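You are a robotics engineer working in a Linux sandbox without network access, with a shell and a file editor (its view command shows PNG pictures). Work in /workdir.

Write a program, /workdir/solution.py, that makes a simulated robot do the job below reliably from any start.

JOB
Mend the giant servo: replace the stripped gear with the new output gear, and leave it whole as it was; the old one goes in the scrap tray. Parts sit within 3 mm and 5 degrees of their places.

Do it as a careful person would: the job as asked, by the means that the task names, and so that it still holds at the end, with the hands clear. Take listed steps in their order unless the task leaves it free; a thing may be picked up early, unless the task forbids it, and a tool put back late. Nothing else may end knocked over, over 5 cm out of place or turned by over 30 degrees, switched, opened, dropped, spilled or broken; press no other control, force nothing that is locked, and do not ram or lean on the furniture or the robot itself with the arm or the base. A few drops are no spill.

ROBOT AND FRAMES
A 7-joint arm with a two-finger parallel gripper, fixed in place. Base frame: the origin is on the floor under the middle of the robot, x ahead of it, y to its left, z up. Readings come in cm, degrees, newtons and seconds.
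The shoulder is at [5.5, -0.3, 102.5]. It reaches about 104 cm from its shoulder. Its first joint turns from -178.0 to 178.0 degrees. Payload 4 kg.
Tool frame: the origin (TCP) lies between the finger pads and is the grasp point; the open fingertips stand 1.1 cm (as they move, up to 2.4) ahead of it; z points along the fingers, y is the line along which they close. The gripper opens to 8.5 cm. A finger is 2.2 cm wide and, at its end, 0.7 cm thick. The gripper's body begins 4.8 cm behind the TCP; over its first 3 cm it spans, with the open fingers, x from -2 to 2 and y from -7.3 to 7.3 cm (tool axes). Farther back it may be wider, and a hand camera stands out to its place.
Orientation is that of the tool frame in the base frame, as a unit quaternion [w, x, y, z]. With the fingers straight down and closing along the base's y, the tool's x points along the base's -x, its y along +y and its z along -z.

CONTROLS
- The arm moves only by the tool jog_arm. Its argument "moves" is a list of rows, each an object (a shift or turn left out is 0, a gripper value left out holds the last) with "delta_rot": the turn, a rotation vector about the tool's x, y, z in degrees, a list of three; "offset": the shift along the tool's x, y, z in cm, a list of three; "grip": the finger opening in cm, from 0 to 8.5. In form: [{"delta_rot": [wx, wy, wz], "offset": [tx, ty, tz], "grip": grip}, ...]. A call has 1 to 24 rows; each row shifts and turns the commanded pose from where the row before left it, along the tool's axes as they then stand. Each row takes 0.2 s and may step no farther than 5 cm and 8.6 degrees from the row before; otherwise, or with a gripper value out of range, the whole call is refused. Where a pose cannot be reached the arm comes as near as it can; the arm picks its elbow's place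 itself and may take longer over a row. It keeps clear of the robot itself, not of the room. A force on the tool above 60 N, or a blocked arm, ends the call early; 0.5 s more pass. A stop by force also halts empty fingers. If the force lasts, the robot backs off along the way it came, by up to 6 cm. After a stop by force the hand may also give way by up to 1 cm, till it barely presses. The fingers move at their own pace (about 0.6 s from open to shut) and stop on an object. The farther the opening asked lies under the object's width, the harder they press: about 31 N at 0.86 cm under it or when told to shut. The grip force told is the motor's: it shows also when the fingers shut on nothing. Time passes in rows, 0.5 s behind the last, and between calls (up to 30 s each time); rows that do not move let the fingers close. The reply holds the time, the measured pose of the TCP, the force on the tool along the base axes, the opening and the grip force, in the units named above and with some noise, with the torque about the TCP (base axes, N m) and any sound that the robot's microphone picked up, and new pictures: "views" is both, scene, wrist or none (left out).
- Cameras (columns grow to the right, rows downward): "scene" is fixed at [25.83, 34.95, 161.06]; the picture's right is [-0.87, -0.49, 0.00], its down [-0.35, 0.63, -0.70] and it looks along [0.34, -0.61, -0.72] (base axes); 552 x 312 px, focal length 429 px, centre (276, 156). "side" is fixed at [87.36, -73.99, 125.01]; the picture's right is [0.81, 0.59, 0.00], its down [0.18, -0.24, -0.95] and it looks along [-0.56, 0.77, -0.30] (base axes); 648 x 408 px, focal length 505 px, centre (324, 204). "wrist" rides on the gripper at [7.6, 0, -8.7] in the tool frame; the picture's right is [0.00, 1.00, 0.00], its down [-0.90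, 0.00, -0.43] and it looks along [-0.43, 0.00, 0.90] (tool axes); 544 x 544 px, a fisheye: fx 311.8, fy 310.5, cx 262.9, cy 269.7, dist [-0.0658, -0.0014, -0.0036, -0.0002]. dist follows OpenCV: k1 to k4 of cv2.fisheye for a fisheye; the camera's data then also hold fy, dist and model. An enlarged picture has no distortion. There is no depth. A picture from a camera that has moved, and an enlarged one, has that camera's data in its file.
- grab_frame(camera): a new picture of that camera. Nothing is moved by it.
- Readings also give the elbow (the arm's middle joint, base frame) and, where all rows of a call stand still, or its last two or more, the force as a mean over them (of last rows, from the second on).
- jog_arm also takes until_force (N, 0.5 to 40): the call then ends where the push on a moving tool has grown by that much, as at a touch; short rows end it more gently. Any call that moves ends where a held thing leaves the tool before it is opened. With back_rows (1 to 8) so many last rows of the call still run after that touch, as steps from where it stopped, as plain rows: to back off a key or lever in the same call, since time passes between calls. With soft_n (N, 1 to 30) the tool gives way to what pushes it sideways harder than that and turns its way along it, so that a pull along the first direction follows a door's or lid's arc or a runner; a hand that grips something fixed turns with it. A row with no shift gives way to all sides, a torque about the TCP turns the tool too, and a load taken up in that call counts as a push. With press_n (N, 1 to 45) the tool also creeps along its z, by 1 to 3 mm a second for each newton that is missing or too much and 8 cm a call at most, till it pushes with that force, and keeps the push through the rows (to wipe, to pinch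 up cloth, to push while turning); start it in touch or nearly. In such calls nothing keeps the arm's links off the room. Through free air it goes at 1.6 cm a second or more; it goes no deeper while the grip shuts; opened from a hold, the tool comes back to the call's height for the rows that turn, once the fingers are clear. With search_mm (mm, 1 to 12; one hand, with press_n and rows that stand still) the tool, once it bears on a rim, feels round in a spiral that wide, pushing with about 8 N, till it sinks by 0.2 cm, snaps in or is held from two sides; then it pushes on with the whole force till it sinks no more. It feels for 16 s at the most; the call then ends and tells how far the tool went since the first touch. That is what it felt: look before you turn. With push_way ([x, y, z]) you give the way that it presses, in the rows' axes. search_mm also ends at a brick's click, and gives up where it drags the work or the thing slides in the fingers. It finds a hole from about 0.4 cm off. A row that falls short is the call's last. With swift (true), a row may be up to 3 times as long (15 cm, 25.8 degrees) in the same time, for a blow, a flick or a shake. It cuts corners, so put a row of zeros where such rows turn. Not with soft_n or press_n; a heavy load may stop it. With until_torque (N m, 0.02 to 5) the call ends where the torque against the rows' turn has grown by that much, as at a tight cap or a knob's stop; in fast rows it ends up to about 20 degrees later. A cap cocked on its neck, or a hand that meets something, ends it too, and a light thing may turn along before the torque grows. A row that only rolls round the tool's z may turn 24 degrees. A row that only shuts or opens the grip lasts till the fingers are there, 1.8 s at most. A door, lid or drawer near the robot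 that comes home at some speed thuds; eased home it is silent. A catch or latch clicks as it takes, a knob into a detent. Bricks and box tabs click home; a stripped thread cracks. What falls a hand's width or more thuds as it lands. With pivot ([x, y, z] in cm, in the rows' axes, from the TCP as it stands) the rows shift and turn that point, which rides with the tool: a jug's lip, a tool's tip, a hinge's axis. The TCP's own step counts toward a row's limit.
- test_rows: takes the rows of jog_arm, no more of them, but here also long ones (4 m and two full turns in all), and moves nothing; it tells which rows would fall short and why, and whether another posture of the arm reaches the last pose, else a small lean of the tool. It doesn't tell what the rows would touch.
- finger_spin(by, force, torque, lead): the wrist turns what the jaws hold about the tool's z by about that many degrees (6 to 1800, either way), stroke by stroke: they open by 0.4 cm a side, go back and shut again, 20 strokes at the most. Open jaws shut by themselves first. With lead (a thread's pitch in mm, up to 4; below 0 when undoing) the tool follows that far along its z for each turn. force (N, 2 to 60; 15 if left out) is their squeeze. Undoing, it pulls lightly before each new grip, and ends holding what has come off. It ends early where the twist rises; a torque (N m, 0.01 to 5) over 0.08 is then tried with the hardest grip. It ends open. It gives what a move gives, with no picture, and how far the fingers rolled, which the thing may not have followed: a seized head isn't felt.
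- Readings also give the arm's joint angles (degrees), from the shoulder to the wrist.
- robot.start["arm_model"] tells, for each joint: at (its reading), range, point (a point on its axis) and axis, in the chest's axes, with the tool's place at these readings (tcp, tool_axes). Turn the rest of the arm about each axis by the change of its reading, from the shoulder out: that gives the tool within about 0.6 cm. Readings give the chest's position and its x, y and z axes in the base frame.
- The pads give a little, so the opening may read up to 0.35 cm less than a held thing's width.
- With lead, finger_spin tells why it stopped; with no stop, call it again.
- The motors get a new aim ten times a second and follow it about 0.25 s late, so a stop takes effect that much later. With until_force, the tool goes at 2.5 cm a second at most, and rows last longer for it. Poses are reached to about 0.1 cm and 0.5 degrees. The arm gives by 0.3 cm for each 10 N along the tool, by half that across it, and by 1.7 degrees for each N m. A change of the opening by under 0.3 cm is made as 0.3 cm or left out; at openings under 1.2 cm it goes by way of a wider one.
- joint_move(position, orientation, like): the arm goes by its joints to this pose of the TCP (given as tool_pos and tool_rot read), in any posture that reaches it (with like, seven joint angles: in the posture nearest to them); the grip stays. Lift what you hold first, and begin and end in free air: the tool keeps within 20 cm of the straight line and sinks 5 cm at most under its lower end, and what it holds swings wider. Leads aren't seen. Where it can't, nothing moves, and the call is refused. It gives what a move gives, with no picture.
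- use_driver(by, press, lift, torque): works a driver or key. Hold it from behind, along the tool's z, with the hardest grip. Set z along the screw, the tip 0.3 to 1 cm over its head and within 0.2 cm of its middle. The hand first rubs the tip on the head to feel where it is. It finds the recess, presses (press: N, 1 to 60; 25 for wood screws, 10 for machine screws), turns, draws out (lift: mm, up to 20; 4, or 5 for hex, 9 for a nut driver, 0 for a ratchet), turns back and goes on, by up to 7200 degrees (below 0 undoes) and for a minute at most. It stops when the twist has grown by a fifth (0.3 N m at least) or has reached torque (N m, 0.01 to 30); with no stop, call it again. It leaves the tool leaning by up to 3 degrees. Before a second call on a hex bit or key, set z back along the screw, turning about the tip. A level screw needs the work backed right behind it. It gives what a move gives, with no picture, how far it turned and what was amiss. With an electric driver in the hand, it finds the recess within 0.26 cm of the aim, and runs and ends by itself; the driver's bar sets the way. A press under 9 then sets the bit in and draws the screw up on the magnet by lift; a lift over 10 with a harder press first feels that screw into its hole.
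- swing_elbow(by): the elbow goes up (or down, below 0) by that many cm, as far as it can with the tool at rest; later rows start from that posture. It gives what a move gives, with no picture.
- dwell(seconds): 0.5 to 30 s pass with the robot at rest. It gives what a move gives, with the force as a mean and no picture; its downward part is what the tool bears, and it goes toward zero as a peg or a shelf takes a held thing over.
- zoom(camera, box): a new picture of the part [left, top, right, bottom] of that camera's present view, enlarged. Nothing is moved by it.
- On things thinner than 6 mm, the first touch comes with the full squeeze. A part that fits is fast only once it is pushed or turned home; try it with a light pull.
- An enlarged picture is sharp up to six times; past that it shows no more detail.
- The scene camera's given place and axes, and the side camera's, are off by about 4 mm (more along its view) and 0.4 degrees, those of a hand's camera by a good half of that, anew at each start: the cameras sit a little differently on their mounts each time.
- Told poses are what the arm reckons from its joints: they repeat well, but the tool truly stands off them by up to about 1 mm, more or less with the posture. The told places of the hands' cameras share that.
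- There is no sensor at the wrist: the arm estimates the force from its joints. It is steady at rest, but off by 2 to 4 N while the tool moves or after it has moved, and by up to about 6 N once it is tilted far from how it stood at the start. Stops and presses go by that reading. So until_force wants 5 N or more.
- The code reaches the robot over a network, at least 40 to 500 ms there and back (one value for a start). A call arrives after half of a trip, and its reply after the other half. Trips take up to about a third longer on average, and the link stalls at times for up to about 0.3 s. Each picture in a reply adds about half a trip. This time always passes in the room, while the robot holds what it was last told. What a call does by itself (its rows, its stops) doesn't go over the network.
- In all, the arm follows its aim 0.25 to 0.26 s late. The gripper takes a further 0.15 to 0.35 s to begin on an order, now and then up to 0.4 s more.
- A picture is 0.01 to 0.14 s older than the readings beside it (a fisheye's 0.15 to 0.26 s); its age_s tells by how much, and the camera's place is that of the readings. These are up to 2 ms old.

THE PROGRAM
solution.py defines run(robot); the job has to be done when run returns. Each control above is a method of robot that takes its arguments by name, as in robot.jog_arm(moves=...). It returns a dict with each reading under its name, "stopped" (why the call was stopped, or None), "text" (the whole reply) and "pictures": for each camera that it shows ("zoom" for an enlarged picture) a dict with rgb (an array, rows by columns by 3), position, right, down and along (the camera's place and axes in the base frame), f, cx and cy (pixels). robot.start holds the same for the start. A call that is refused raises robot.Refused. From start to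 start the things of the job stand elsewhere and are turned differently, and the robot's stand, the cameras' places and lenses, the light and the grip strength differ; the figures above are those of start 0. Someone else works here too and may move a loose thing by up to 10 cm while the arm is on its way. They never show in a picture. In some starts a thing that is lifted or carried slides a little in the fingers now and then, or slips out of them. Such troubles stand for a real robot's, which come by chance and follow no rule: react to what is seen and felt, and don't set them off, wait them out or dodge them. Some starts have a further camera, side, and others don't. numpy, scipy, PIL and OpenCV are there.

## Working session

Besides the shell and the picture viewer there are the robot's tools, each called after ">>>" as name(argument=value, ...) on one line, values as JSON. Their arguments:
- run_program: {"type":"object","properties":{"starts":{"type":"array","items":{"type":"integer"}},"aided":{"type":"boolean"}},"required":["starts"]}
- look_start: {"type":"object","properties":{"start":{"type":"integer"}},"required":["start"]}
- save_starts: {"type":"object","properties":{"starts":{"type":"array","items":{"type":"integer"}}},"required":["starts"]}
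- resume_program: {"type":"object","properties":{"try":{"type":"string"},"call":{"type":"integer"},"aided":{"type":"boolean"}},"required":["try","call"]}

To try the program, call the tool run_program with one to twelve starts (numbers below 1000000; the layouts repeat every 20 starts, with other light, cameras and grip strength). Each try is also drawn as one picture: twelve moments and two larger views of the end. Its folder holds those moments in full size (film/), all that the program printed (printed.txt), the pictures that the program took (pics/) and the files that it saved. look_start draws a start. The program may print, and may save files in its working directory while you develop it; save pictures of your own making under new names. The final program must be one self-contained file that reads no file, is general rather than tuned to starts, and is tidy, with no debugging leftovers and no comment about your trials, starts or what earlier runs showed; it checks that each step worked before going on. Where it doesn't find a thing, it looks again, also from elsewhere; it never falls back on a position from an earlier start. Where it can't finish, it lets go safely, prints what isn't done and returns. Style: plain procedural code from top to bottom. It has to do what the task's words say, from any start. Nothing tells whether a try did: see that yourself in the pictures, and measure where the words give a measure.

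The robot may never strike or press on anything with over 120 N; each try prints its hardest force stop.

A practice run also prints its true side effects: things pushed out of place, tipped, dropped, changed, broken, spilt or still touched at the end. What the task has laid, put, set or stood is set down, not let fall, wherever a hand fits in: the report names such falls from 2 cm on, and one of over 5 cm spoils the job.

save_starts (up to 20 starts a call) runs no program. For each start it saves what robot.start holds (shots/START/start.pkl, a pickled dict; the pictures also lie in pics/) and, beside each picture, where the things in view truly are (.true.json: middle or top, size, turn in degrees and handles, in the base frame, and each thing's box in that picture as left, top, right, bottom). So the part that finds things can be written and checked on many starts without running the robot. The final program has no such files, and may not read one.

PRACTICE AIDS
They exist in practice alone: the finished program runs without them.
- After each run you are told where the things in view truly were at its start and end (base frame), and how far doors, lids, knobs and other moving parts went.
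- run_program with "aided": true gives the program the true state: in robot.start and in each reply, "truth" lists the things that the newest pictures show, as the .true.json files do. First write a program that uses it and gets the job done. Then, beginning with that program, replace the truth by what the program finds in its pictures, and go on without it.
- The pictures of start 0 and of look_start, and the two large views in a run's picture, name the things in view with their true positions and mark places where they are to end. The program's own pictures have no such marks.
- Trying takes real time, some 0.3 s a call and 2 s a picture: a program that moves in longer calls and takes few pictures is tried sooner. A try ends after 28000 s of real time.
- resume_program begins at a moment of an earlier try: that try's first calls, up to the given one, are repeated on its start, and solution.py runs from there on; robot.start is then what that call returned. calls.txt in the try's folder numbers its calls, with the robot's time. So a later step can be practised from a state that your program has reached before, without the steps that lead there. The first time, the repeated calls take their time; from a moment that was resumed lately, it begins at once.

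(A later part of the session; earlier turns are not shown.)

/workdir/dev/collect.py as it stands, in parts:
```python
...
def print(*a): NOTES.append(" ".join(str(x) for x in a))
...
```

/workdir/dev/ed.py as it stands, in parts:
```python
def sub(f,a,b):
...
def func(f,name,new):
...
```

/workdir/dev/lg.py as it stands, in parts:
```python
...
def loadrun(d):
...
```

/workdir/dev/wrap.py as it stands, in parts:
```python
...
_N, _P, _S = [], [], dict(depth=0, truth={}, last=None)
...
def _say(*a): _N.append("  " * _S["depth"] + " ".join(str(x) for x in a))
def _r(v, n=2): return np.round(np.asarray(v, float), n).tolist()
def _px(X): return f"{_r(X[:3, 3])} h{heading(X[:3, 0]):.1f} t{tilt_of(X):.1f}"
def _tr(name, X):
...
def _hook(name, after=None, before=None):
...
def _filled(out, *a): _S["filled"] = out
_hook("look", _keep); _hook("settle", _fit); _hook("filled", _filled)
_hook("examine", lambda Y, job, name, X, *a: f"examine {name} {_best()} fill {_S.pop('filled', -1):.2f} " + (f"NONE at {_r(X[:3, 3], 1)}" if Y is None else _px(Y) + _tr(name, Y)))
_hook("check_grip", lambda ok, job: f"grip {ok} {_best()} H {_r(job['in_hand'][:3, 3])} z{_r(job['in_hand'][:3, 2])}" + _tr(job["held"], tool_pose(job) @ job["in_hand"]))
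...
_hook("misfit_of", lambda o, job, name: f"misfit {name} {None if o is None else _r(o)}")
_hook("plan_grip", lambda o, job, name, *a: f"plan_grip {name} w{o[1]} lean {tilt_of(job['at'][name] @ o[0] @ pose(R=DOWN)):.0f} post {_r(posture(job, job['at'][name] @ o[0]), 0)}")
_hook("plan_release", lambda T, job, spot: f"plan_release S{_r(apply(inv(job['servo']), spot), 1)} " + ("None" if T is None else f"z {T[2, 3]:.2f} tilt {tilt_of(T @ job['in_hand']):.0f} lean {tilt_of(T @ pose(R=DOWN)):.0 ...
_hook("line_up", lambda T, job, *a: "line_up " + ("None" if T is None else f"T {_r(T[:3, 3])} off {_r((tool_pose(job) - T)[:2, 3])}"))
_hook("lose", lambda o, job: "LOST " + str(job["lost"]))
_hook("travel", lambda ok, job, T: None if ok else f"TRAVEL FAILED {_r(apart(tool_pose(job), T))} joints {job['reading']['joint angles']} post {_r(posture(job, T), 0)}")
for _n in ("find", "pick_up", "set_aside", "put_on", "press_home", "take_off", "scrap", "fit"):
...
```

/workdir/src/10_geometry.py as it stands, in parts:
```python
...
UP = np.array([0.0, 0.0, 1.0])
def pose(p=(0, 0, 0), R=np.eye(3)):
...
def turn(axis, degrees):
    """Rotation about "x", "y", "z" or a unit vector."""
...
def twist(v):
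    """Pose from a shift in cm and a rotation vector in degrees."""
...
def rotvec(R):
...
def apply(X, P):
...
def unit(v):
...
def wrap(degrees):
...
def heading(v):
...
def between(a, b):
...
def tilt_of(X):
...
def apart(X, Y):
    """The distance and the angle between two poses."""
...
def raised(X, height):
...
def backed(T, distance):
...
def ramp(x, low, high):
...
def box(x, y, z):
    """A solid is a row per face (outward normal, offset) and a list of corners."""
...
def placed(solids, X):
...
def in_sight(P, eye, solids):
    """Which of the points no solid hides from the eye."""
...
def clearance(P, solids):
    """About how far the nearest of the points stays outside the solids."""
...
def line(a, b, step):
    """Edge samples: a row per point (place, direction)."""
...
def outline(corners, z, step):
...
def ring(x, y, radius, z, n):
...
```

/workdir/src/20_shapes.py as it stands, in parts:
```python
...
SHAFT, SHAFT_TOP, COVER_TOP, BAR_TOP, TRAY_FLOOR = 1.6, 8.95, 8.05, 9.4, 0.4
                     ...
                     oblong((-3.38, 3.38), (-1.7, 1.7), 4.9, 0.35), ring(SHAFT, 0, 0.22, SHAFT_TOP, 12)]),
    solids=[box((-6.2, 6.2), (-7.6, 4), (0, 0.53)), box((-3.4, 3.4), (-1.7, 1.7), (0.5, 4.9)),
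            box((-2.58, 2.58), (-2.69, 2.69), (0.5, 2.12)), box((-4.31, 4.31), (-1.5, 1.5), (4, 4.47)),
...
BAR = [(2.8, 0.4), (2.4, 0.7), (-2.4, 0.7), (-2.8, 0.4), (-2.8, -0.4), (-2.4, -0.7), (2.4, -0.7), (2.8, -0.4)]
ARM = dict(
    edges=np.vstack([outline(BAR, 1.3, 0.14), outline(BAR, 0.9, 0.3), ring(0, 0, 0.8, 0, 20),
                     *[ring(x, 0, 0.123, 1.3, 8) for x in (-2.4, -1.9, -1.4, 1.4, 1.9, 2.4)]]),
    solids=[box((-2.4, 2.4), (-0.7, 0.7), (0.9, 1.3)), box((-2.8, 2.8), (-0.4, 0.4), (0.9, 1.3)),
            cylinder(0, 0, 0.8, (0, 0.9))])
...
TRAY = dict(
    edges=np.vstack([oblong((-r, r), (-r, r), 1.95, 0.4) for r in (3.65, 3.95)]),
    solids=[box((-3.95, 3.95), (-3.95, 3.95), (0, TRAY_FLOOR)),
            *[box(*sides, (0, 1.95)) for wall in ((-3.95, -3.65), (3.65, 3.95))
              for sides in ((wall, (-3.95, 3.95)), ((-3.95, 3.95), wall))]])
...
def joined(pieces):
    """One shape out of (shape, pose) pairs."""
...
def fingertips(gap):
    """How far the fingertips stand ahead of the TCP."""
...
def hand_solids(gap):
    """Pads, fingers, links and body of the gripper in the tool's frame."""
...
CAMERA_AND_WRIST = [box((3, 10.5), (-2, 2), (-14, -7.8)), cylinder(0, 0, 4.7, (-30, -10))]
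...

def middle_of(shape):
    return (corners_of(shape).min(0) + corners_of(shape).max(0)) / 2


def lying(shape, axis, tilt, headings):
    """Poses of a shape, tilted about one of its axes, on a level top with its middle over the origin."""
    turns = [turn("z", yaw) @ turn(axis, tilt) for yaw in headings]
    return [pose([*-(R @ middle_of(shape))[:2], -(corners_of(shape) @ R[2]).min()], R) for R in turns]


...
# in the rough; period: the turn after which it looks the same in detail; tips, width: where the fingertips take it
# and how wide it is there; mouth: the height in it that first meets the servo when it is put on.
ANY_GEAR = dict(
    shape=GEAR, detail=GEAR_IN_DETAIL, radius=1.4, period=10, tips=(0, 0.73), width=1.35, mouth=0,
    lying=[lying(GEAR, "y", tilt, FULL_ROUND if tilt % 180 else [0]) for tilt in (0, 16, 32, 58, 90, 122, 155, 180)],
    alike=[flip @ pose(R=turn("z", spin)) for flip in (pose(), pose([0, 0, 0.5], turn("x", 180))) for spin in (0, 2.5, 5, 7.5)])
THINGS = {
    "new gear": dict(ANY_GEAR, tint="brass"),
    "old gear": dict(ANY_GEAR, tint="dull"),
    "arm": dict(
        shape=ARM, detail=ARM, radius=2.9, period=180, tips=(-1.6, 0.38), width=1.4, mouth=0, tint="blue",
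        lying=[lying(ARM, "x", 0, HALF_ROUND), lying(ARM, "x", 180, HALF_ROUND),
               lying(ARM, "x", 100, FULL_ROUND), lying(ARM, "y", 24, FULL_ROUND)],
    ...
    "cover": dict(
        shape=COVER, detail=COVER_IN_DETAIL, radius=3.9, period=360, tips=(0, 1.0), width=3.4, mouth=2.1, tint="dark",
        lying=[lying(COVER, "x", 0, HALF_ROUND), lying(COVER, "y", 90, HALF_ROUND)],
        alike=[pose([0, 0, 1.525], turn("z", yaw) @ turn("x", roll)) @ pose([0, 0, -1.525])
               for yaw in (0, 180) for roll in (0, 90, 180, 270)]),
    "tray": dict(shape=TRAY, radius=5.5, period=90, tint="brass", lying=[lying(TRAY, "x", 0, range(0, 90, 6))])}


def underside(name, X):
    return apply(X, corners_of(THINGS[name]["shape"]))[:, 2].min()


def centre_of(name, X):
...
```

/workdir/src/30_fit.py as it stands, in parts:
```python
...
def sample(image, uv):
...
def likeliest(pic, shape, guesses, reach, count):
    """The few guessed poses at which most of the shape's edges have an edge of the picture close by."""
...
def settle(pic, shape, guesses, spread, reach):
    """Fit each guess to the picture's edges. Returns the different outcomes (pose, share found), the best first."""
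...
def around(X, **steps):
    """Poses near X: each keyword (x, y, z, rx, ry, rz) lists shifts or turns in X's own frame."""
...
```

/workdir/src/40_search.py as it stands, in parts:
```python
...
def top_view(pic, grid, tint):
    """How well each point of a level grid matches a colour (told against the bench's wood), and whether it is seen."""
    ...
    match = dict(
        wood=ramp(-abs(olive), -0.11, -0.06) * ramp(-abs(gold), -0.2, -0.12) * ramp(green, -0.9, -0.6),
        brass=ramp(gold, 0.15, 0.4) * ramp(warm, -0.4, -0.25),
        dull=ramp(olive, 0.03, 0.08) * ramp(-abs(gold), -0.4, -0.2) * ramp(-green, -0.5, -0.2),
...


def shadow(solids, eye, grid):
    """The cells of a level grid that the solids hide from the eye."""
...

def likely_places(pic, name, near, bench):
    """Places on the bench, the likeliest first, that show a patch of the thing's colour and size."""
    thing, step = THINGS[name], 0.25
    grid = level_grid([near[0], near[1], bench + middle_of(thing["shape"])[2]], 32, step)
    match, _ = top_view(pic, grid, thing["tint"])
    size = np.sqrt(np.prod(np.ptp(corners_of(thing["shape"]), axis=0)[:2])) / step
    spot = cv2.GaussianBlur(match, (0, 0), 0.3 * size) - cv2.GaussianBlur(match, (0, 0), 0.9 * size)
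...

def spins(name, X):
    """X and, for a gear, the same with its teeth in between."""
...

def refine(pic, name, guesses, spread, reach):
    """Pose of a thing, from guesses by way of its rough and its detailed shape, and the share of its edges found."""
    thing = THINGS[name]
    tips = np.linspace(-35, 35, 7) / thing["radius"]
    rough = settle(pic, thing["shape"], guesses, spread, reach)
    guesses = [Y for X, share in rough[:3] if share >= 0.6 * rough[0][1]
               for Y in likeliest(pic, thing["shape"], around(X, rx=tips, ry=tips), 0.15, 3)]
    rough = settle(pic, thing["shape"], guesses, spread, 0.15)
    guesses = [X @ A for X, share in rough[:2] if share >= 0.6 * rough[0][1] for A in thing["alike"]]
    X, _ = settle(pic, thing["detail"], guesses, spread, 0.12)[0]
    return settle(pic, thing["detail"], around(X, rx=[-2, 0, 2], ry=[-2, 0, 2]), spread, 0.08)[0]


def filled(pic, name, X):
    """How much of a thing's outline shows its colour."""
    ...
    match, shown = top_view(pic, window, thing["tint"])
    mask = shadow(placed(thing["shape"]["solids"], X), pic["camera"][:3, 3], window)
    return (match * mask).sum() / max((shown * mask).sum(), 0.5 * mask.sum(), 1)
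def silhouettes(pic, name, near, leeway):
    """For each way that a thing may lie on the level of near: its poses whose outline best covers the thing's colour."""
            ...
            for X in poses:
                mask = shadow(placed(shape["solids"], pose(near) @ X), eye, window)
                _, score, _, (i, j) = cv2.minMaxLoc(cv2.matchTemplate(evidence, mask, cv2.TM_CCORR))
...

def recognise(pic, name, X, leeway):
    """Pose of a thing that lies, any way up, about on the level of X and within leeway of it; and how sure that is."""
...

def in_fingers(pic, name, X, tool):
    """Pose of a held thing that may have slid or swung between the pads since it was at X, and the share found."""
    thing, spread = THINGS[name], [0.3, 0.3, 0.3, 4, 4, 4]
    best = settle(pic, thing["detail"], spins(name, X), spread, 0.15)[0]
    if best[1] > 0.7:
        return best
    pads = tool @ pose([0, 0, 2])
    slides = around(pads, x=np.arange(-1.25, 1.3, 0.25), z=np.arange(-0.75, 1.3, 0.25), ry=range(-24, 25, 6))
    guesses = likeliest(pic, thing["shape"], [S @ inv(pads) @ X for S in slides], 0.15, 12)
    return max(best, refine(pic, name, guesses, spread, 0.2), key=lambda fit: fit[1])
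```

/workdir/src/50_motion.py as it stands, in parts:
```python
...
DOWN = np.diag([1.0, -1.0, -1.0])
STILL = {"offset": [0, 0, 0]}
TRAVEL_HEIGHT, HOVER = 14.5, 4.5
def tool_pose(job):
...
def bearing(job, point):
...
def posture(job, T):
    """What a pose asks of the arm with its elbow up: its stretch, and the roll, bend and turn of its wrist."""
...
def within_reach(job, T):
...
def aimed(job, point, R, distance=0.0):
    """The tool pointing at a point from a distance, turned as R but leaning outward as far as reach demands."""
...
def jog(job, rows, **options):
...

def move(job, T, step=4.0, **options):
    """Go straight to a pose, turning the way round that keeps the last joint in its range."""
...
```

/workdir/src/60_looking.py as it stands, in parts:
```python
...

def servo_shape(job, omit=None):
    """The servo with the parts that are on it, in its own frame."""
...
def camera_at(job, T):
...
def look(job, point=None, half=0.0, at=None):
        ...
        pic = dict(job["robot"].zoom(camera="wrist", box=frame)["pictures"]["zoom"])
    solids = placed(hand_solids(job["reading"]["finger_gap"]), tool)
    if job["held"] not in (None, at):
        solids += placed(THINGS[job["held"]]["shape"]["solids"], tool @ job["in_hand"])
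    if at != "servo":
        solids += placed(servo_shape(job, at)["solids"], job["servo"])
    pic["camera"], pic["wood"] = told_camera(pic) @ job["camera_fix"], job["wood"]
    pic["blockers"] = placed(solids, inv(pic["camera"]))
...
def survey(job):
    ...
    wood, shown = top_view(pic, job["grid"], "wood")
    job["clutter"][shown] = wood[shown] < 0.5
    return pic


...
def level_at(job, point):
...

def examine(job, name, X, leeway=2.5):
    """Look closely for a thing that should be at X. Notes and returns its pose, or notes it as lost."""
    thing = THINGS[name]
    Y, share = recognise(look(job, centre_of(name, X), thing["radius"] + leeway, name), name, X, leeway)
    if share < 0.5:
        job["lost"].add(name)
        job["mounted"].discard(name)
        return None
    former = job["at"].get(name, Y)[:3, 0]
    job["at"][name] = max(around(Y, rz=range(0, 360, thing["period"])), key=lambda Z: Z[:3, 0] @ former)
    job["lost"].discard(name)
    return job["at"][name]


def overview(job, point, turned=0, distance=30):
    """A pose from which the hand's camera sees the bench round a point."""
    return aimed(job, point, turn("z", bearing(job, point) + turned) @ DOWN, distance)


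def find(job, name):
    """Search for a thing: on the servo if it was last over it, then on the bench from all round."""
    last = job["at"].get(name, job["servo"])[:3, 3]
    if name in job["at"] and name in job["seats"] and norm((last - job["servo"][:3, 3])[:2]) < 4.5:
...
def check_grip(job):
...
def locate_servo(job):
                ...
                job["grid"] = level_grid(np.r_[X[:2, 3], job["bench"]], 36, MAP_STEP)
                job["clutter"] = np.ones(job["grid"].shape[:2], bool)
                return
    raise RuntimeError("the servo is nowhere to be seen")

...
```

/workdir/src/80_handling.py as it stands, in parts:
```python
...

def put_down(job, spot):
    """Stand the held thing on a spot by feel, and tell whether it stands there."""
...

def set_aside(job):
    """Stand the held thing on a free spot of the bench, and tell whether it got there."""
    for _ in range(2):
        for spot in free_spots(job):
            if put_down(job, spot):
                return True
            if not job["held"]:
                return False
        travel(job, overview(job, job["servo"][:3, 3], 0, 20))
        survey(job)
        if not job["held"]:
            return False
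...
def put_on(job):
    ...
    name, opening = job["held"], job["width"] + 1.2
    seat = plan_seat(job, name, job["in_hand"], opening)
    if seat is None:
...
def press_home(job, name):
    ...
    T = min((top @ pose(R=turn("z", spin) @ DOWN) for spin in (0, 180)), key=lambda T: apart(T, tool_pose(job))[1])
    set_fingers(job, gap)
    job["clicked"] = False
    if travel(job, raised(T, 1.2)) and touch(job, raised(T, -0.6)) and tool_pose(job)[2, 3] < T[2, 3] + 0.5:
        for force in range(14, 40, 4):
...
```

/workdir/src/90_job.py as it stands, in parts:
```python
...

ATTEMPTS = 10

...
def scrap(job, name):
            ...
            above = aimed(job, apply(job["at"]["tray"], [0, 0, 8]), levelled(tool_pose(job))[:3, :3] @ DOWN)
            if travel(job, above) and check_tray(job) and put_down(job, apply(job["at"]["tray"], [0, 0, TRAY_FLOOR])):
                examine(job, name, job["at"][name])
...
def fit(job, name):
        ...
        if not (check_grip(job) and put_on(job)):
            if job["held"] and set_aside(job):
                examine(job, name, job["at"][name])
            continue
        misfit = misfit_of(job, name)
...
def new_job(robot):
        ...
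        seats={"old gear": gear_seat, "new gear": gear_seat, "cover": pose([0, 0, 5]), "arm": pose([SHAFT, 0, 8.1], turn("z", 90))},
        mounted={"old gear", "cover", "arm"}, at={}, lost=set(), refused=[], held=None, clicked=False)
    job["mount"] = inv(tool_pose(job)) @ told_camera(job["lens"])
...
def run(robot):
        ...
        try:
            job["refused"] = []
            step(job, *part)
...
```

View /workdir/dev/s.png

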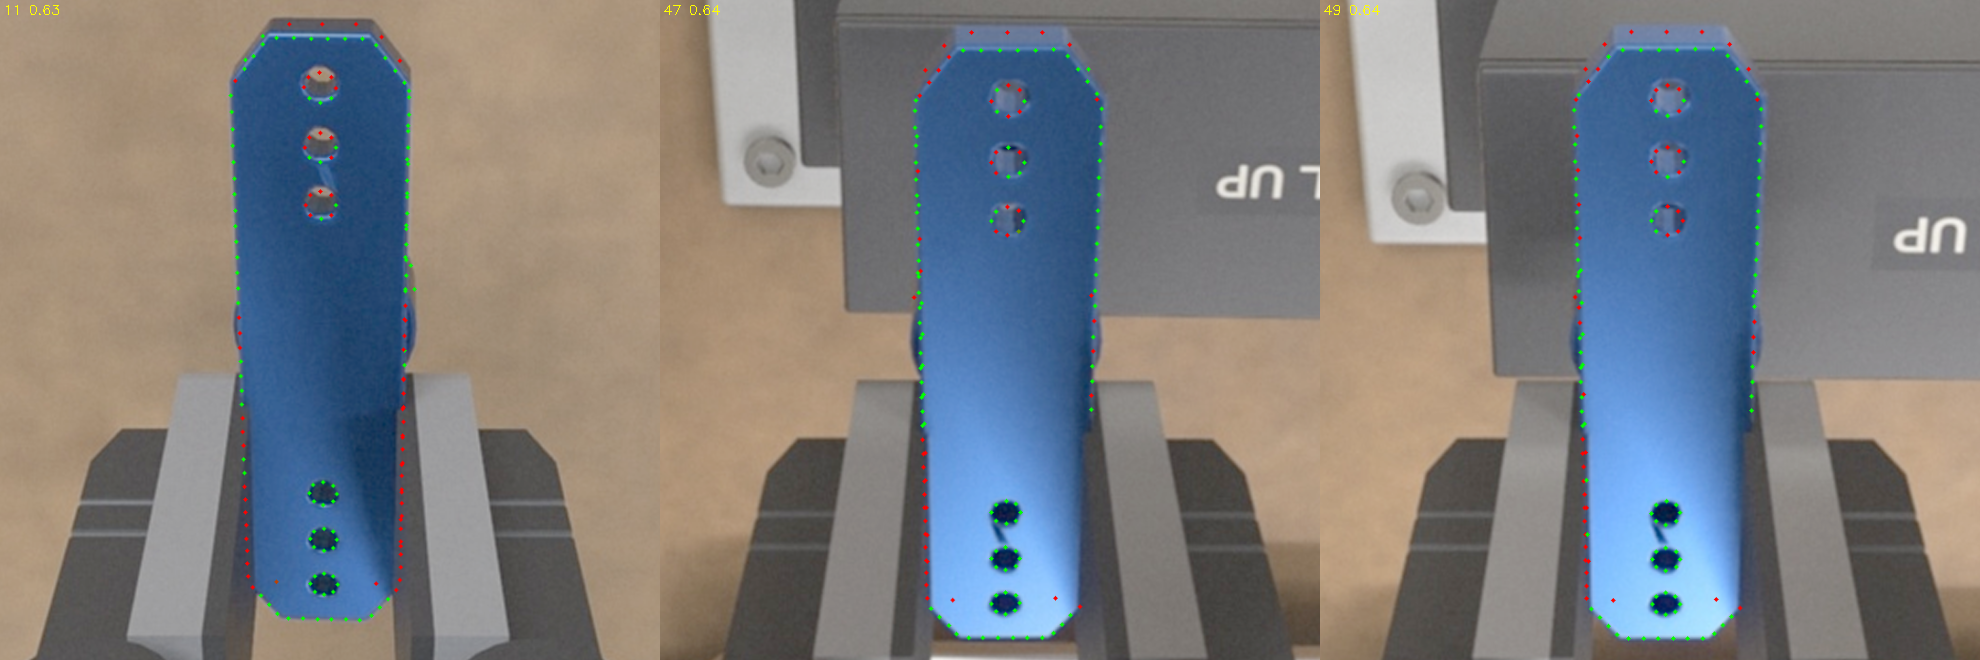

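```bash
cd /workdir && python3 - <<'E'
import sys; sys.path.insert(0,'dev')
from ed import *
# ---- shapes
sub('20_shapes.py','''    edges=np.vstack([outline(BAR, 1.3, 0.14), outline(BAR, 0.9, 0.3), ring(0, 0, 0.8, 0, 20),
                     *[ring(x, 0, 0.123, 1.3, 8) for x in (-2.4, -1.9, -1.4, 1.4, 1.9, 2.4)]]),''',
'''    edges=np.vstack([outline(BAR, 1.3, 0.14), outline(BAR, 0.9, 0.3), ring(0, 0, 0.8, 0, 20),
                     *[line((x, -0.35, 1.3), (x, 0.35, 1.3), 0.07) for x in (-2.8, 2.8)],
                     *[ring(x, 0, 0.128, z, 10) for x in (-2.4, -1.9, -1.4, 1.4, 1.9, 2.4) for z in (0.9, 1.3)]]),''')
sub('20_shapes.py','solids=[box((-6.2, 6.2), (-7.6, 4), (0, 0.53)),','solids=[box((-6.2, 6.2), (-7.6, 4), (-3, 0.55)),')
sub('20_shapes.py','''# and how wide it is there; mouth: the height in it that first meets the servo when it is put on.''',
'''# and how wide it is there; sides: other places to take it (height, spin, width); mouth: the height in it that first
# meets the servo when it is put on; sure: the share of its edges that leaves no doubt that it is seen.''')
sub('20_shapes.py','''width=1.35, mouth=0,
''','''width=1.35, mouth=0,
    sides=[(0.25, spin, 2.55) for spin in range(0, 360, 5)],
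''')
sub('20_shapes.py','tint="brass"),\n    "old gear": dict(ANY_GEAR, tint="dull"),','tint="brass", sure=0.72),\n    "old gear": dict(ANY_GEAR, tint="dull", sure=0.6),')
sub('20_shapes.py','''mouth=0, tint="blue",
''','''mouth=0, tint="blue", sure=0.7,
        sides=[(z, spin, width) for z, width in ((1.1, 5.6), (0.3, 1.6)) for spin in (90, 270)],
''')
sub('20_shapes.py','''mouth=2.1, tint="dark",
''','''mouth=2.1, tint="dark", sure=0.76,
        sides=[(1.5, spin, 6.8 if spin % 180 else 3.4) for spin in range(0, 360, 90)],
''')
sub('20_shapes.py','''    "tray": dict(shape=TRAY, radius=5.5, period=90, tint="brass", lying''','''    "tray": dict(
        shape=TRAY, radius=5.5, period=90, tint="brass", sure=0.55, lying''')
func('20_shapes.py','corners_of','''
def corners_of(solids):
    return np.vstack([corners for _, corners in solids])
''')
func('20_shapes.py','middle_of','''
def middle_of(shape):
    corners = corners_of(shape["solids"])
    return (corners.min(0) + corners.max(0)) / 2
''')
sub('20_shapes.py','-(corners_of(shape) @ R[2])','-(corners_of(shape["solids"]) @ R[2])')
sub('20_shapes.py','''def underside(name, X):
    return apply(X, corners_of(THINGS[name]["shape"]))[:, 2].min()
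''','''def solids_of(name, X):
    return placed(THINGS[name]["shape"]["solids"], X)


def underside(name, X):
    return corners_of(solids_of(name, X))[:, 2].min()
''')
# ---- search
sub('40_search.py','''        brass=ramp(gold, 0.15, 0.4) * ramp(warm, -0.4, -0.25),''',
'''        brass=np.maximum(ramp(gold, 0.15, 0.4), ramp(green, 0.5, 0.7) * ramp(gold, -0.2, -0.1)) * ramp(warm, -0.45, -0.3),''')
func('40_search.py','likely_places','''
def likely_places(pic, name, grid, odds):
    """Places of a grid on the bench, the likeliest first, that show a patch of the thing's colour and size."""
    shape, step = THINGS[name]["shape"], grid[0, 1, 0] - grid[0, 0, 0]
    match, _ = top_view(pic, grid + middle_of(shape)[2] * UP, THINGS[name]["tint"])
    size = np.sqrt(np.prod(np.ptp(corners_of(shape["solids"]), axis=0)[:2])) / step
    spot = cv2.GaussianBlur(match, (0, 0), 0.3 * size) - cv2.GaussianBlur(match, (0, 0), 0.9 * size)
    peaks = (spot == cv2.dilate(spot, np.ones((int(size), int(size))))) & (spot * odds > 0.015)
    return grid[peaks][np.argsort(-(spot * odds)[peaks])]
''')
func('40_search.py','refine','''
def refine(pic, name, guesses, spread, reach):
    """Poses of a thing, from guesses by way of its rough and its detailed shape, each with the share of its edges found."""
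    thing = THINGS[name]
    tips = np.linspace(-35, 35, 7) / thing["radius"]
    rough = settle(pic, thing["shape"], guesses, spread, reach)
    guesses = [Y for X, share in rough[:3] if share >= 0.6 * rough[0][1]
               for Y in likeliest(pic, thing["shape"], around(X, rx=tips, ry=tips), 0.15, 3)]
    rough = settle(pic, thing["shape"], guesses, spread, 0.15)
    guesses = [X @ A for X, share in rough[:2] if share >= 0.6 * rough[0][1] for A in thing["alike"]]
    return [settle(pic, thing["detail"], around(X, rx=[-2, 0, 2], ry=[-2, 0, 2]), spread, 0.08)[0]
            for X, _ in settle(pic, thing["detail"], guesses, spread, 0.12)[:2]]
''')
sub('40_search.py','''    mask = shadow(placed(thing["shape"]["solids"], X), pic''','''    mask = shadow(solids_of(name, X), pic''')
sub('40_search.py','''shadow(placed(shape["solids"], pose(near) @ X), eye''','''shadow(solids_of(name, pose(near) @ X), eye''')
func('40_search.py','recognise','''
def credit(pic, name, X, share):
    """A fit's share, lessened where the thing would float, be sunk in its support or be of another colour."""
    gap = clearance(corners_of(solids_of(name, X)), pic["supports"])
    return share - 0.2 * ramp(abs(gap), 0.3, 0.8) - 0.5 * ramp(-filled(pic, name, X), -0.6, -0.3)


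def recognise(pic, name, X, leeway):
    """Pose of a thing that lies, any way up, about on the level of X and within leeway of it; and how sure that is."""
    thing, foot = THINGS[name], np.r_[centre_of(name, X)[:2], underside(name, X)]
    if name == "tray":
        # Its edges are rounded, so it goes by its colour alone.
        poses = silhouettes(pic, name, foot, leeway)[0]
        return (poses[0], filled(pic, name, poses[0]) ** 2) if poses else (X, 0.0)
    fits = settle(pic, thing["detail"], spins(name, X), [0.3, 0.3, 0.3, 3, 3, 3], 0.2)[:1]
    if credit(pic, name, *fits[0]) < thing["sure"] + 0.05:
        reach = 0.1 + thing["radius"] / 16
        guesses = [Y for poses in silhouettes(pic, name, foot, leeway) for Y in likeliest(pic, thing["shape"], poses, reach, 3)]
        fits += refine(pic, name, guesses, [0.4, 0.4, 0.4, 6, 6, 6], reach) if guesses else []
    return max([(Y, credit(pic, name, Y, share)) for Y, share in fits], key=lambda fit: fit[1])
''')
func('40_search.py','in_fingers','''
def in_fingers(pic, name, X, tool):
    """Pose of a held thing that may have slid or swung between the pads since it was at X, and the share found."""
    thing, spread = THINGS[name], [0.3, 0.3, 0.3, 4, 4, 4]
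    near = settle(pic, thing["detail"], spins(name, X), spread, 0.15)[0]
    if near[1] > 0.72:
        return near
    pads = tool @ pose([0, 0, 2])
    slides = around(pads, x=np.arange(-1.25, 1.3, 0.25), z=np.arange(-0.75, 1.3, 0.25), ry=range(-24, 25, 6))
    guesses = likeliest(pic, thing["shape"], [S @ inv(pads) @ X for S in slides], 0.15, 12)
    far = max(refine(pic, name, guesses, spread, 0.2), key=lambda fit: fit[1])
    return far if far[1] > near[1] + 0.03 else near
''')
# ---- motion
s=open('src/50_motion.py').read()
s=s[:s.index('def move(')]+'''def path(job, T, step):
    """Poses along the straight way to T, turning the way round that keeps the last joint in its range."""
    P = tool_pose(job)
    joint = job["reading"]["joint angles"][6]
    swing = wrap(heading(T[:3, 1]) - heading(P[:3, 1]))
    needed = (wrap(bearing(job, T[:3, 3]) - bearing(job, P[:3, 3]))
              + posture(job, T)[3] - joint - wrap(posture(job, P)[3] - joint))
    swing += 360 * round((needed - swing) / 360)
    tilt = np.r_[0, 0, 0, rotvec((turn("z", swing) @ P[:3, :3]).T @ T[:3, :3])]
    shift = T[:3, 3] - P[:3, 3]
    n = int(max(1, np.ceil(norm(shift) / step), np.ceil((abs(swing) + norm(tilt)) / 7)))
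    return [pose(P[:3, 3] + k * shift, turn("z", k * swing) @ P[:3, :3]) @ twist(k * tilt) for k in np.linspace(0, 1, n + 1)]


def follow(job, poses, **options):
    """Go from the first pose, where the tool is, through the others, and come to rest."""
    rows = []
    for A, B in zip(poses, poses[1:]):
        n = int(np.max(apart(A, B) / np.array([4.5, 8]))) + 1
        spin = np.r_[0, 0, 0, rotvec(A[:3, :3].T @ B[:3, :3]) / n]
        rows += [{"offset": ((B - A)[:3, 3] @ (A @ twist(i * spin))[:3, :3] / n).tolist(), "delta_rot": spin[3:].tolist()}
                 for i in range(n)]
    return jog(job, rows + [STILL] * 2, **options)


def move(job, T, step=4.0, **options):
    return follow(job, path(job, T, step), **options)


def touch(job, T):
    """Go slowly toward a pose and tell whether something was met on the way."""
    return not move(job, T, 0.22, until_force=6)


def set_fingers(job, opening):
    opening = float(min(opening, 8.5))
    if abs(job["reading"]["finger_gap"] - opening) > 0.15:
        jog(job, [{"grip": opening}, STILL])


def travel(job, T, opening=None):
    """Go to a pose over the things on the bench, with the fingers set on the way, and tell whether it was reached."""
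    P = tool_pose(job)
    if norm((T - P)[:2, 3]) > 1.5 or apart(P, T)[1] > 12:
        way = path(job, T, 2.5 if job["held"] else 4.0)
        levels = carrying_levels(job, way) if job["held"] else [max(X[2, 3], job["bench"] + TRAVEL_HEIGHT) for X in way]
        if not follow(job, [P] + [aimed(job, np.r_[X[:2, 3], z], X[:3, :3]) for X, z in zip(way, levels)]):
            return False
    if opening is not None:
        set_fingers(job, opening)
    if np.any(apart(tool_pose(job), T) > np.array([0.3, 2])) and not move(job, T, 0.5, until_force=12):
        return False
    return np.all(apart(tool_pose(job), T) < np.array([1.5, 5]))
'''
open('src/50_motion.py','w').write(s)
# ---- looking
sub('60_looking.py','''    solids = placed(hand_solids(job["reading"]["finger_gap"]), tool)
    if job["held"] not in (None, at):
        solids += placed(THINGS[job["held"]]["shape"]["solids"], tool @ job["in_hand"])
    if at != "servo":
        solids += placed(servo_shape(job, at)["solids"], job["servo"])
''','''    solids = placed(hand_solids(job["reading"]["finger_gap"] - PAD_GIVE), tool)
    if job["held"] not in (None, at):
        solids += solids_of(job["held"], tool @ job["in_hand"])
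    if at != "servo":
        solids += placed(servo_shape(job, at)["solids"], job["servo"])
        pic["supports"] = surroundings(job, at)["solids"] + [box((-200, 200), (-200, 200), (0, job["bench"]))]
''')
sub('60_looking.py','''def servo_shape(''','''PAD_GIVE = 0.2


def servo_shape(''')
sub('60_looking.py','''    job["clutter"][shown] = wood[shown] < 0.5
''','''    job["clutter"][shown] = wood[shown] < 0.5
    job["once_bare"] |= ~job["clutter"]
''')
sub('60_looking.py','''                job["clutter"] = np.ones(job["grid"].shape[:2], bool)
''','''                job["clutter"] = np.ones(job["grid"].shape[:2], bool)
                job["once_bare"] = ~job["clutter"]
''')
func('60_looking.py','examine','''
def examine(job, name, X, leeway=2.5):
    """Look closely for a thing that should be at X. Notes and returns its pose, or notes it as lost.

    A doubtful sighting counts only if it is where the thing was known to be or was glimpsed from elsewhere."""
    thing = THINGS[name]
    pic = look(job, centre_of(name, X), thing["radius"] + leeway, name)
    Y, score = recognise(pic, name, X, leeway)
    earlier = [Z for which, Z, camera in job["glimpses"] if which == name and apart(camera, pic["camera"])[0] > 6]
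    earlier += [job["at"][name]] if name in job["at"] and name not in job["lost"] else []
    confirmed = any(norm(centre_of(name, Y) - centre_of(name, Z)) < 0.7 and between(Y[:3, 2], Z[:3, 2]) < 15 for Z in earlier)
    if score < thing["sure"] - 0.22 * confirmed:
        job["glimpses"] += [(name, Y, pic["camera"])] if score > thing["sure"] - 0.3 else []
        job["lost"].add(name)
        job["mounted"].discard(name)
        return None
    former = job["at"].get(name, Y)[:3, 0]
    job["at"][name] = max(around(Y, rz=range(0, 360, thing["period"])), key=lambda Z: Z[:3, 0] @ former)
    job["lost"].discard(name)
    job["glimpses"] = []
    return job["at"][name]
''')
func('60_looking.py','find','''
def odds_of(job, name, near):
    """For each cell of the map, how likely a thing last seen near a point is to lie there."""
    odds = 1 / (1 + (norm((job["grid"] - near)[..., :2], axis=2) / 20) ** 2)
    if name in job["at"]:
        odds *= 0.4 + 0.6 * cv2.blur(job["once_bare"].astype(np.float32), (9, 9))
    for other in loose_things(job, name):
        odds *= 1 - 0.6 * footprint(job, solids_of(other, job["at"][other]))
    return odds


def find(job, name):
    """Search for a thing: on the servo if it was last over it, and on the bench from all round."""
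    last = job["at"].get(name, job["servo"])[:3, 3]
    near, on_servo = level_at(job, last), []
    views = [overview(job, near, 0, 28)]
    views += [overview(job, apply(job["servo"], [x, y, 0]), turned)
              for x, y, turned in ((-10, 2, 80), (10, 2, -80), (0, -10, 0), (0, 14, 0), (-22, 0, 0), (22, 0, 0))]
    if name in job["seats"] and name in job["at"] and norm((last - job["servo"][:3, 3])[:2]) < 7:
        on_servo = [job["servo"] @ job["seats"][name]]
        views.insert(0, overview(job, near, 0, 20))
    job["lost"].add(name)
    for view in views:
        travel(job, view, None if job["held"] else 8.5)
        places = likely_places(survey(job), name, job["grid"], odds_of(job, name, near))[:4]
        guesses = [pose(place if name == "tray" else level_at(job, place)) @ THINGS[name]["lying"][0][0] for place in places]
        for X in on_servo + guesses:
            if examine(job, name, X, 2.0) is not None:
                return
    raise RuntimeError(f"the {name} is nowhere to be seen")
''')
# ---- planning
open('src/70_planning.py','w').write('''# ---------------------------------------------------------------- planning grips, places and ways

MAP_STEP = 0.25
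LOW_THINGS, SMALL_THINGS, BULKY_THINGS = 3.5, 5.0, 13.0


def loose_things(job, omit):
    return sorted(set(job["at"]) - job["mounted"] - job["lost"] - {omit, job["held"]})


def surroundings(job, omit):
    """All that is known to stand on the bench, but for one thing."""
    return joined([(servo_shape(job, omit), job["servo"])]
                  + [(THINGS[name]["shape"], job["at"][name]) for name in loose_things(job, omit)])


def footprint(job, solids):
    return shadow(solids, job["servo"][:3, 3] + 1e4 * UP, job["grid"])


def bulky(clutter):
    return cv2.morphologyEx(clutter, cv2.MORPH_OPEN, np.ones((int(7 / MAP_STEP),) * 2))


def obstacles(job, omit):
    """The surroundings, with a map of how high the other, unknown things on the bench are taken to be."""
    known = cv2.dilate(footprint(job, surroundings(job, None)["solids"]), np.ones((9, 9)))
    unknown = cv2.medianBlur((job["clutter"] & (known == 0)).astype(np.uint8), 3)
    scene = surroundings(job, omit)
    scene["marks"] = np.vstack([scene["edges"][:, :3], corners_of(scene["solids"])])
    scene["skyline"] = np.maximum(SMALL_THINGS * unknown, BULKY_THINGS * bulky(unknown)).astype(np.float32)
    return scene


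def room_for(solids, T, scene):
    """How far solids that ride on the tool stay from the known things."""
    return min(clearance(apply(T, corners_of(solids)), scene["solids"]), clearance(apply(inv(T), scene["marks"]), solids))


def heights(job, solids, T, scene):
    """How high the corners of solids on the tool are over the bench, and how high the unknown things under them."""
    points = apply(T, corners_of(solids)) - job["grid"][0, 0]
    return points[:, 2], sample(scene["skyline"], points[None, :, :2] / MAP_STEP)[0]


def carrying_levels(job, way):
    """Heights of the tool along a way that keep the held thing low but clear of everything."""
    scene, levels = obstacles(job, job["held"]), []
    solids = hand_solids(job["width"]) + CAMERA_AND_WRIST + solids_of(job["held"], job["in_hand"])
    for X in way:
        own, others = heights(job, solids, X, scene)
        X = raised(X, max((np.maximum(others, LOW_THINGS) - own).max(), min(way[0][2, 3], way[-1][2, 3]) - X[2, 3]))
        while room_for(solids, X, scene) < 1.2:
            X = raised(X, 0.5)
        levels.append(X[2, 3])
    levels[0], levels[-1] = max(levels[0], way[0][2, 3]), max(levels[-1], way[-1][2, 3])
    spacing = np.arange(len(way))
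    levels = (levels - 2.0 * np.maximum(abs(spacing - spacing[:, None]) - 1, 0)).max(1)
    return np.minimum(np.maximum.accumulate(levels), np.maximum.accumulate(levels[::-1])[::-1])


def cheapest(options, cost):
    """Of (price, option) pairs, the least sum of price and further cost, and its option (None if all cost infinity)."""
    least, choice = np.inf, None
    for price, option in sorted(options, key=lambda pair: pair[0]):
        if price >= least:
            break
        total = price + cost(option)
        if total < least:
            least, choice = total, option
    return least, choice


def hand_cost(job, T, opening, scene):
    """How awkward it is to bring the hand to a pose along its fingers; infinite where it cannot be done."""
    wrist = abs(posture(job, T)[3])
    if wrist > 160 or not all(within_reach(job, X) for X in (T, backed(T, HOVER), raised(T, 3))):
        return np.inf
    hand = hand_solids(opening) + CAMERA_AND_WRIST
    own, others = heights(job, hand, T, scene)
    if own.min() < 0.1 or heights(job, CAMERA_AND_WRIST, T, scene)[0].min() < 2.5:
        return np.inf
    room = min(room_for(hand, X, scene) for X in (T, backed(T, 2)))
    if room < 0.1:
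        return np.inf
    overlap = 0.15 * np.maximum(np.minimum(others, SMALL_THINGS) - own, 0) + 0.02 * np.maximum(others - own, 0)
    return 3 * ramp(-room, -1, -0.1) + (wrist / 120) ** 2 + overlap.sum()


def upright_grips(name):
    """Priced ways to take a thing that stands about upright: the tool's pose in its frame, and its width there."""
    thing, is_round = THINGS[name], "gear" in name
    x, z = thing["tips"]
    stances = [(0, 0)] + [(lean, -0.5 * np.sign(lean) * is_round) for lean in (-22, -11, 11, 22)]
    stances += [(0, -0.45), (0, 0.45)] * is_round
    options = []
    for spin, (lean, shift) in product(range(0, 360, 15 if is_round else 180), stances):
        tips = pose([x + shift, 0, z + 1.1 * np.sin(np.radians(abs(lean)))], turn("y", lean) @ DOWN)
        G = pose(R=turn("z", spin)) @ backed(tips, fingertips(thing["width"]))
        options.append((abs(lean) / 5 + 2 * abs(shift), (G, thing["width"])))
    return options


def side_grips(name, X):
    """Priced ways to take a thing that lies any way up, the hand leaning toward its top as far as may be."""
    options, own = [], THINGS[name]["shape"]["edges"][:, :3]
    for z, spin, width in THINGS[name]["sides"]:
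        across = X[:3, :3] @ turn("z", spin)[:, 1]
        if abs(across[2]) > (0.05 if "gear" in name else 0.5):
            continue
        fingers = hand_solids(width + 0.3)
        for lean, depth, shift in product(range(-60, 61, 6), (0.9, 0.6, 0.35, 0.1), (0, -0.35, 0.35, -0.7, 0.7)):
            along = turn(across, lean) @ unit(across * across[2] - UP)
            tips = pose(apply(X, z * UP), np.c_[np.cross(across, along), across, along]) @ pose([shift, 0, depth])
            G = inv(X) @ backed(tips, fingertips(width))
            corners = apply(tips, [[1.12, 0, 0], [-1.12, 0, 0]])
            if corners[:, 2].min() > underside(name, X) + 0.12 and clearance(apply(inv(G), own), fingers) > 0.05:
                options.append((between(-along, X[:3, 2]) / 8 + abs(shift) + 4 * (0.9 - depth) ** 2, (G, width)))
    return options


def plan_seat(job, name, H, opening, scene):
    """The seat on the servo of a part held as H, spun as suits the hand if it is a gear; or None."""
    seats = around(job["seats"][name], rz=range(0, 360, 10) if "gear" in name else [0])
    return cheapest([(0, seat) for seat in seats], lambda seat: hand_cost(job, job["servo"] @ seat @ inv(H), opening, scene))[1]


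def plan_grip(job, name):
    """The best grip on a thing as it lies, unlike those that failed: the tool's pose in its frame, width and opening."""
    X, scene, tool = job["at"][name], obstacles(job, name), tool_pose(job)
    marks = corners_of(solids_of(name, raised(X, 0.1)))

    def cost(grip):
        G, width, opening = grip
        T = X @ G
        awkward = hand_cost(job, T, opening, scene)
        if awkward == np.inf:
            return awkward
        awkward += 4 * sum(shift < 1.5 and angle < 25 for shift, angle in (apart(T, bad) for bad in job["failed"]))
        awkward += 4 * np.mean(~in_sight(marks, camera_at(job, backed(T, HOVER))[:3, 3], scene["solids"]))
        if "gear" not in name and tilt_of(X) < 45 and plan_seat(job, name, inv(G), width + 1.2, scene) is None:
            awkward += 5
        return awkward + apart(T, tool)[1] / 200 + between(-T[:3, 2], UP) / 60

    def best(options):
        return cheapest([(price + extra, (G, width, min(width + play, 8.5))) for price, (G, width) in options
                         for play, extra in ((2.0, 0), (0.9, 3))], cost)[1]

    return (best(upright_grips(name)) if tilt_of(X) < 45 else None) or best(side_grips(name, X))


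def plan_release(job, spots):
    """The tool's pose that stands the held thing on one of the priced spots as near to upright as may be, and the spot."""
    name, H, tool = job["held"], job["in_hand"], tool_pose(job)
    scene, fingers = obstacles(job, name), corners_of(hand_solids(job["width"]))
    options = []
    for tilt, yaw in product(range(-180, 180, 5), range(0, 360, 15)):
        T = pose(R=turn("z", heading(job["servo"][:3, 0]) + yaw) @ H[:3, :3].T @ turn("y", tilt))
        if T[2, 2] < -0.48:
            low = underside(name, T @ H)
            fall = max(0.0, low - apply(T, fingers)[:, 2].min() + 0.15)
            T[:3, 3] = -np.r_[centre_of(name, T @ H)[:2], low - fall]
            price = abs(tilt) / 4 + 2 * fall + apart(T, tool)[1] / 90
            options += [(price + extra, (pose(spot) @ T, spot)) for extra, spot in spots]
    return cheapest(options, lambda option: hand_cost(job, option[0], job["width"] + 1.2, scene))[1]


def room_in(clutter):
    """How far each cell of the map is from the nearest clutter."""
    return cv2.distanceTransform(np.pad(1 - clutter, 1), cv2.DIST_L2, 5)[1:-1, 1:-1] * MAP_STEP


def free_spots(job):
    """Priced bare spots for the held thing: best are roomy ones near the servo, in easy reach, far from bulky things."""
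    name, grid = job["held"], job["grid"]
    clutter = cv2.medianBlur(job["clutter"].astype(np.uint8), 3)
    room = room_in(clutter)
    for other in loose_things(job, name):
        distance = norm((grid - centre_of(other, job["at"][other]))[..., :2], axis=2)
        room = np.minimum(room, distance - max(THINGS[other]["radius"], 3.5))
    reach = norm((grid - job["shoulder"])[..., :2], axis=2)
    price = (norm((grid - job["servo"][:3, 3])[..., :2], axis=2) / 6 + 2 * np.maximum(5.5 - room, 0)
             + np.maximum(11 - room_in(bulky(clutter)), 0) + np.maximum(abs(reach - 52) - 10, 0))
    price[room < max(THINGS[name]["radius"] + 0.3, 3)] = np.inf
    spots = []
    while len(spots) < 8 and np.isfinite(price.min()):
        spots.append((price.min(), grid.reshape(-1, 3)[price.argmin()]))
        price[norm(grid - spots[-1][1], axis=2) < 4] = np.inf
    return spots
''')
# ---- handling
func('80_handling.py','pick_up','''
def approach(job, name):
    """Bring the open hand over a thing and see it again from there. Returns the grip for it, or None."""
    for _ in range(4):
        if name in job["lost"]:
            find(job, name)
        X, grip = job["at"][name], plan_grip(job, name)
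        if grip is None:
            job["lost"].add(name)
            return None
        G, _, opening = grip
        Y = examine(job, name, X) if travel(job, backed(X @ G, HOVER), opening) else None
        if Y is None:
            job["failed"].append(X @ G)
        elif np.all(apart(X, Y) < np.array([0.8, 10])):
            return grip
    return None


def pick_up(job, name):
    """One attempt to take a thing up, off the shaft or the bench; tells whether it is in the hand."""
    grip = approach(job, name)
    if grip is None:
        return False
    X, (G, width, opening) = job["at"][name], grip
    if move(job, backed(X @ G, 3), 2.0) and move(job, X @ G, 0.5, until_force=8):
        set_fingers(job, 0)
    if abs(job["reading"]["finger_gap"] - width) < 0.3:
        tool = tool_pose(job)
        job.update(held=name, width=width, in_hand=inv(tool) @ X)
        job["mounted"].discard(name)
        on_servo = underside(name, X) > job["bench"] + 4
        free = raised(tool, max(job["bench"] + SHAFT_TOP + 0.8 - underside(name, X), 1.5)) if on_servo else backed(tool, 2.5)
        if move(job, free, 0.5, until_force=30):
            return True
        job["lost"].add(name)
    if job["held"] or name not in job["lost"]:
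        job["failed"].append(X @ G)
    open_and_withdraw(job, opening)
    return False
''')
func('80_handling.py','put_down','''
def put_down(job, spots):
    """Stand the held thing on one of the priced spots by feel, and tell whether it stands there."""
    for height in (3.0, 1.2):
        plan = plan_release(job, spots)
        if plan is None:
            return False
        T, spot = plan
        spots = [(0, spot)]
        if not travel(job, raised(T, height)):
            break
        if height > 2:
            check_grip(job)
    else:
        touch(job, raised(T, -1))
        if job["held"] and tool_pose(job)[2, 3] < T[2, 3] + 0.6:
            open_and_withdraw(job, job["width"] + 1.2)
            return True
    if job["held"]:
        job["clutter"] |= norm((job["grid"] - spot)[..., :2], axis=2) < 2
        move(job, raised(tool_pose(job), 3), 1.5)
    return False
''')
func('80_handling.py','set_aside','''
def set_aside(job):
    """Stand the held thing on a free spot of the bench, and tell whether it got there."""
    for _ in range(5):
        if put_down(job, free_spots(job)):
            return True
        if not (job["held"] and travel(job, overview(job, job["servo"][:3, 3], 0, 20))) and not job["held"]:
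            return False
        survey(job)
    raise RuntimeError(f"there is no room for the {job['held']}")
''')
sub('80_handling.py','seat = plan_seat(job, name, job["in_hand"], opening)','seat = plan_seat(job, name, job["in_hand"], opening, obstacles(job, name))')
sub('80_handling.py','''    set_fingers(job, gap)
    job["clicked"] = False
    if travel(job, raised(T, 1.2)) and touch''','''    job["clicked"] = False
    if travel(job, raised(T, 1.5), gap) and touch''')
sub('90_job.py','put_down(job, apply(job["at"]["tray"], [0, 0, TRAY_FLOOR]))','put_down(job, [(0, apply(job["at"]["tray"], TRAY_FLOOR * UP))])')
sub('90_job.py','job["refused"] = []','job["failed"] = []')
sub('90_job.py','lost=set(), refused=[],','lost=set(), glimpses=[], failed=[],')
sub('90_job.py','''            if job["held"] and set_aside(job):
                examine(job, name, job["at"][name])
''','''            if job["held"] and set_aside(job) and tilt_of(job["at"][name]) > 10:
                job["lost"].add(name)
''')
sub('90_job.py','ATTEMPTS = 10','ATTEMPTS = 14')
s=open('dev/wrap.py').read()
s=s.replace('''_hook("plan_grip", lambda o, job, name, *a: f"plan_grip {name} w{o[1]} lean''','''_hook("plan_grip", lambda o, job, name, *a: "plan_grip None" if o is None else f"plan_grip {name} w{o[1]} o{o[2]:.1f} tilt {tilt_of(job['at'][name]):.0f} lean''')
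a=s.index('_hook("plan_release"'); b=s.index('\n',a)
s=s[:a]+'''_hook("plan_release", lambda o, job, spots: "plan_release None" if o is None else f"plan_release S{_r(apply(inv(job['servo']), o[1]), 1)} z {o[0][2, 3]:.2f} tilt {tilt_of(o[0] @ job['in_hand']):.0f} lean {tilt_of(o[0] @ pose(R=DOWN)):.0f}")'''+s[b:]
s=s.replace('lambda ok, job, T: None if ok else f"TRAVEL FAILED','lambda ok, job, T, *a: None if ok or job["lost"] & {_S.get("was")} else f"TRAVEL FAILED')
s=s.replace('''_hook("lose", lambda o, job: "LOST " + str(job["lost"]))''','''_hook("lose", lambda o, job: f"LOST {job['lost']} at S{_r(apply(inv(job['servo']), job['reading']['tool_pos']), 1)} t{job['reading']['t']}")''')
s=s.replace('''_hook("look", _keep);''','''def _rec(out, pic, name, *a): _S["rec"] = out; _P[-1]["fits"].append(out); _P[-1]["guess"] = a; _S["filled"] = _f0(pic, name, out[0])
_f0 = filled
_hook("recognise", _rec); _hook("in_fingers", lambda out, *a: _P[-1].update(guess=a[2:]) or _P[-1]["fits"].append(out))
_hook("look", _keep);''').replace('''; _hook("filled", _filled)''','')
s=s.replace('''(f"NONE at {_r(X[:3, 3], 1)}" if Y is None''','''(f"NONE {_px(_S['rec'][0])}" + _tr(name, _S['rec'][0]) if Y is None''')
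open('dev/wrap.py','w').write(s)
E
cat > dev/drop.py <<'E'


# ======== development only: let go of held things at random moments, to exercise the recovery
import random as _rnd
_R = _rnd.Random(_tm.time()); _D = dict(n={})
_follow0 = follow
def follow(job, poses, **options):
    name = job["held"]
    if name and len(poses) > 6 and not options and _D["n"].get(name, 0) < DROPS.get(name, 0) and _R.random() < 0.6 and apart(poses[0], poses[-1])[0] > 6:
        _D["n"][name] = _D["n"].get(name, 0) + 1
        ks = [k for k in range(2, len(poses)) if poses[k][2, 3] > max(P[2, 3] for P in poses) - 2.5] or [len(poses) - 1]
        k = _R.choice(ks)
        extra = poses[k] @ pose(R=turn("y", _R.uniform(-15, 15)) @ turn("x", _R.uniform(-15, 15)))
        if _follow0(job, poses[:k + 1] + [raised(extra, 1.0)]):
            _say("INJECTED DROP")
            job["robot"].jog_arm(moves=[{"grip": job["width"] + 1.0}]); jog(job, [{"grip": 0.0}, STILL])
            if job["held"]: _say("still held")
        return False
    return _follow0(job, poses, **options)
DROPS = {"arm": 2, "cover": 2, "old gear": 1, "new gear": 1}
E
dev/build.sh wrap && python3 - <<'E'
import sys; sys.path.insert(0,'/workdir/dev')
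from lg import *
for d in sorted(glob.glob('runs/010*'))+['runs/009_start0']:
    P,job=loadrun(d)
    for k,p in enumerate(P):
        if p['at']=='arm' and p['gap']<1.6:
            p['blockers']=placed(hand_solids(p['gap']-0.2),inv(p['camera'])@p['tool'])
            X,s=in_fingers(p,'arm',p['fits'][0][0],p['tool']); H=inv(p['tool'])@X
            print(d[-7:],k,round(s,2),np.round(H[:3,3],2),np.round(H[:3,2],2),np.round(centre_of('arm',X)-p['truth']['output arm']['centre'],2))
E
```

```text
1445 lines
start14 11 0.82 [1.45 0.08 2.9 ] [ 0.01 -0.02 -1.  ] [-0.12 -0.08 -0.1 ]
start16 11 0.77 [1.45 0.05 2.99] [ 0.03 -0.04 -1.  ] [-0.13 -0.06 -0.18]
start16 38 0.9 [1.63 0.04 2.77] [-0.   -0.02 -1.  ] [-0.09 -0.   -0.05]
start16 39 0.85 [1.64 0.03 2.74] [-0.01 -0.01 -1.  ] [-0.02 -0.02 -0.01]
start16 41 0.87 [1.67 0.06 2.68] [-0.02 -0.03 -1.  ] [ 0.   -0.04  0.08]
start19 11 0.84 [1.53 0.11 2.96] [ 0.03 -0.04 -1.  ] [-0.12 -0.04 -0.14]
start19 38 0.82 [1.73 0.06 2.68] [-0.01 -0.01 -1.  ] [-0.03 -0.02 -0.08]
start19 39 0.79 [1.74 0.11 2.67] [-0.01 -0.02 -1.  ] [-0.08 -0.04 -0.04]
start19 41 0.85 [1.78 0.03 2.57] [-0.02  0.02 -1.  ] [-0.03 -0.03  0.09]
_start7 11 0.79 [1.42 0.05 3.12] [ 0.06 -0.02 -1.  ] [-0.14 -0.15 -0.1 ]
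_start7 46 0.73 [1.55 0.07 2.76] [-0.   -0.02 -1.  ] [-0.14 -0.1  -0.19]
_start7 47 0.78 [1.46 0.   2.75] [-0.01  0.02 -1.  ] [-0.17 -0.19 -0.19]
_start7 49 0.72 [1.48 0.02 2.8 ] [-0.01  0.02 -1.  ] [-0.14 -0.19 -0.19]
_start0 11 0.84 [ 1.52 -0.1   2.82] [ 0.03  0.   -1.  ] [-0.01  0.06  0.09]
_start0 49 0.82 [ 1.47 -0.04  2.76] [ 0. -0. -1.] [0.08 0.07 0.03]
_start0 50 0.84 [ 1.48 -0.08  2.76] [ 0.01  0.01 -1.  ] [0.06 0.09 0.03]
_start0 52 0.82 [ 1.5  -0.08  2.7 ] [-0.    0.01 -1.  ] [0.07 0.1  0.09]
```

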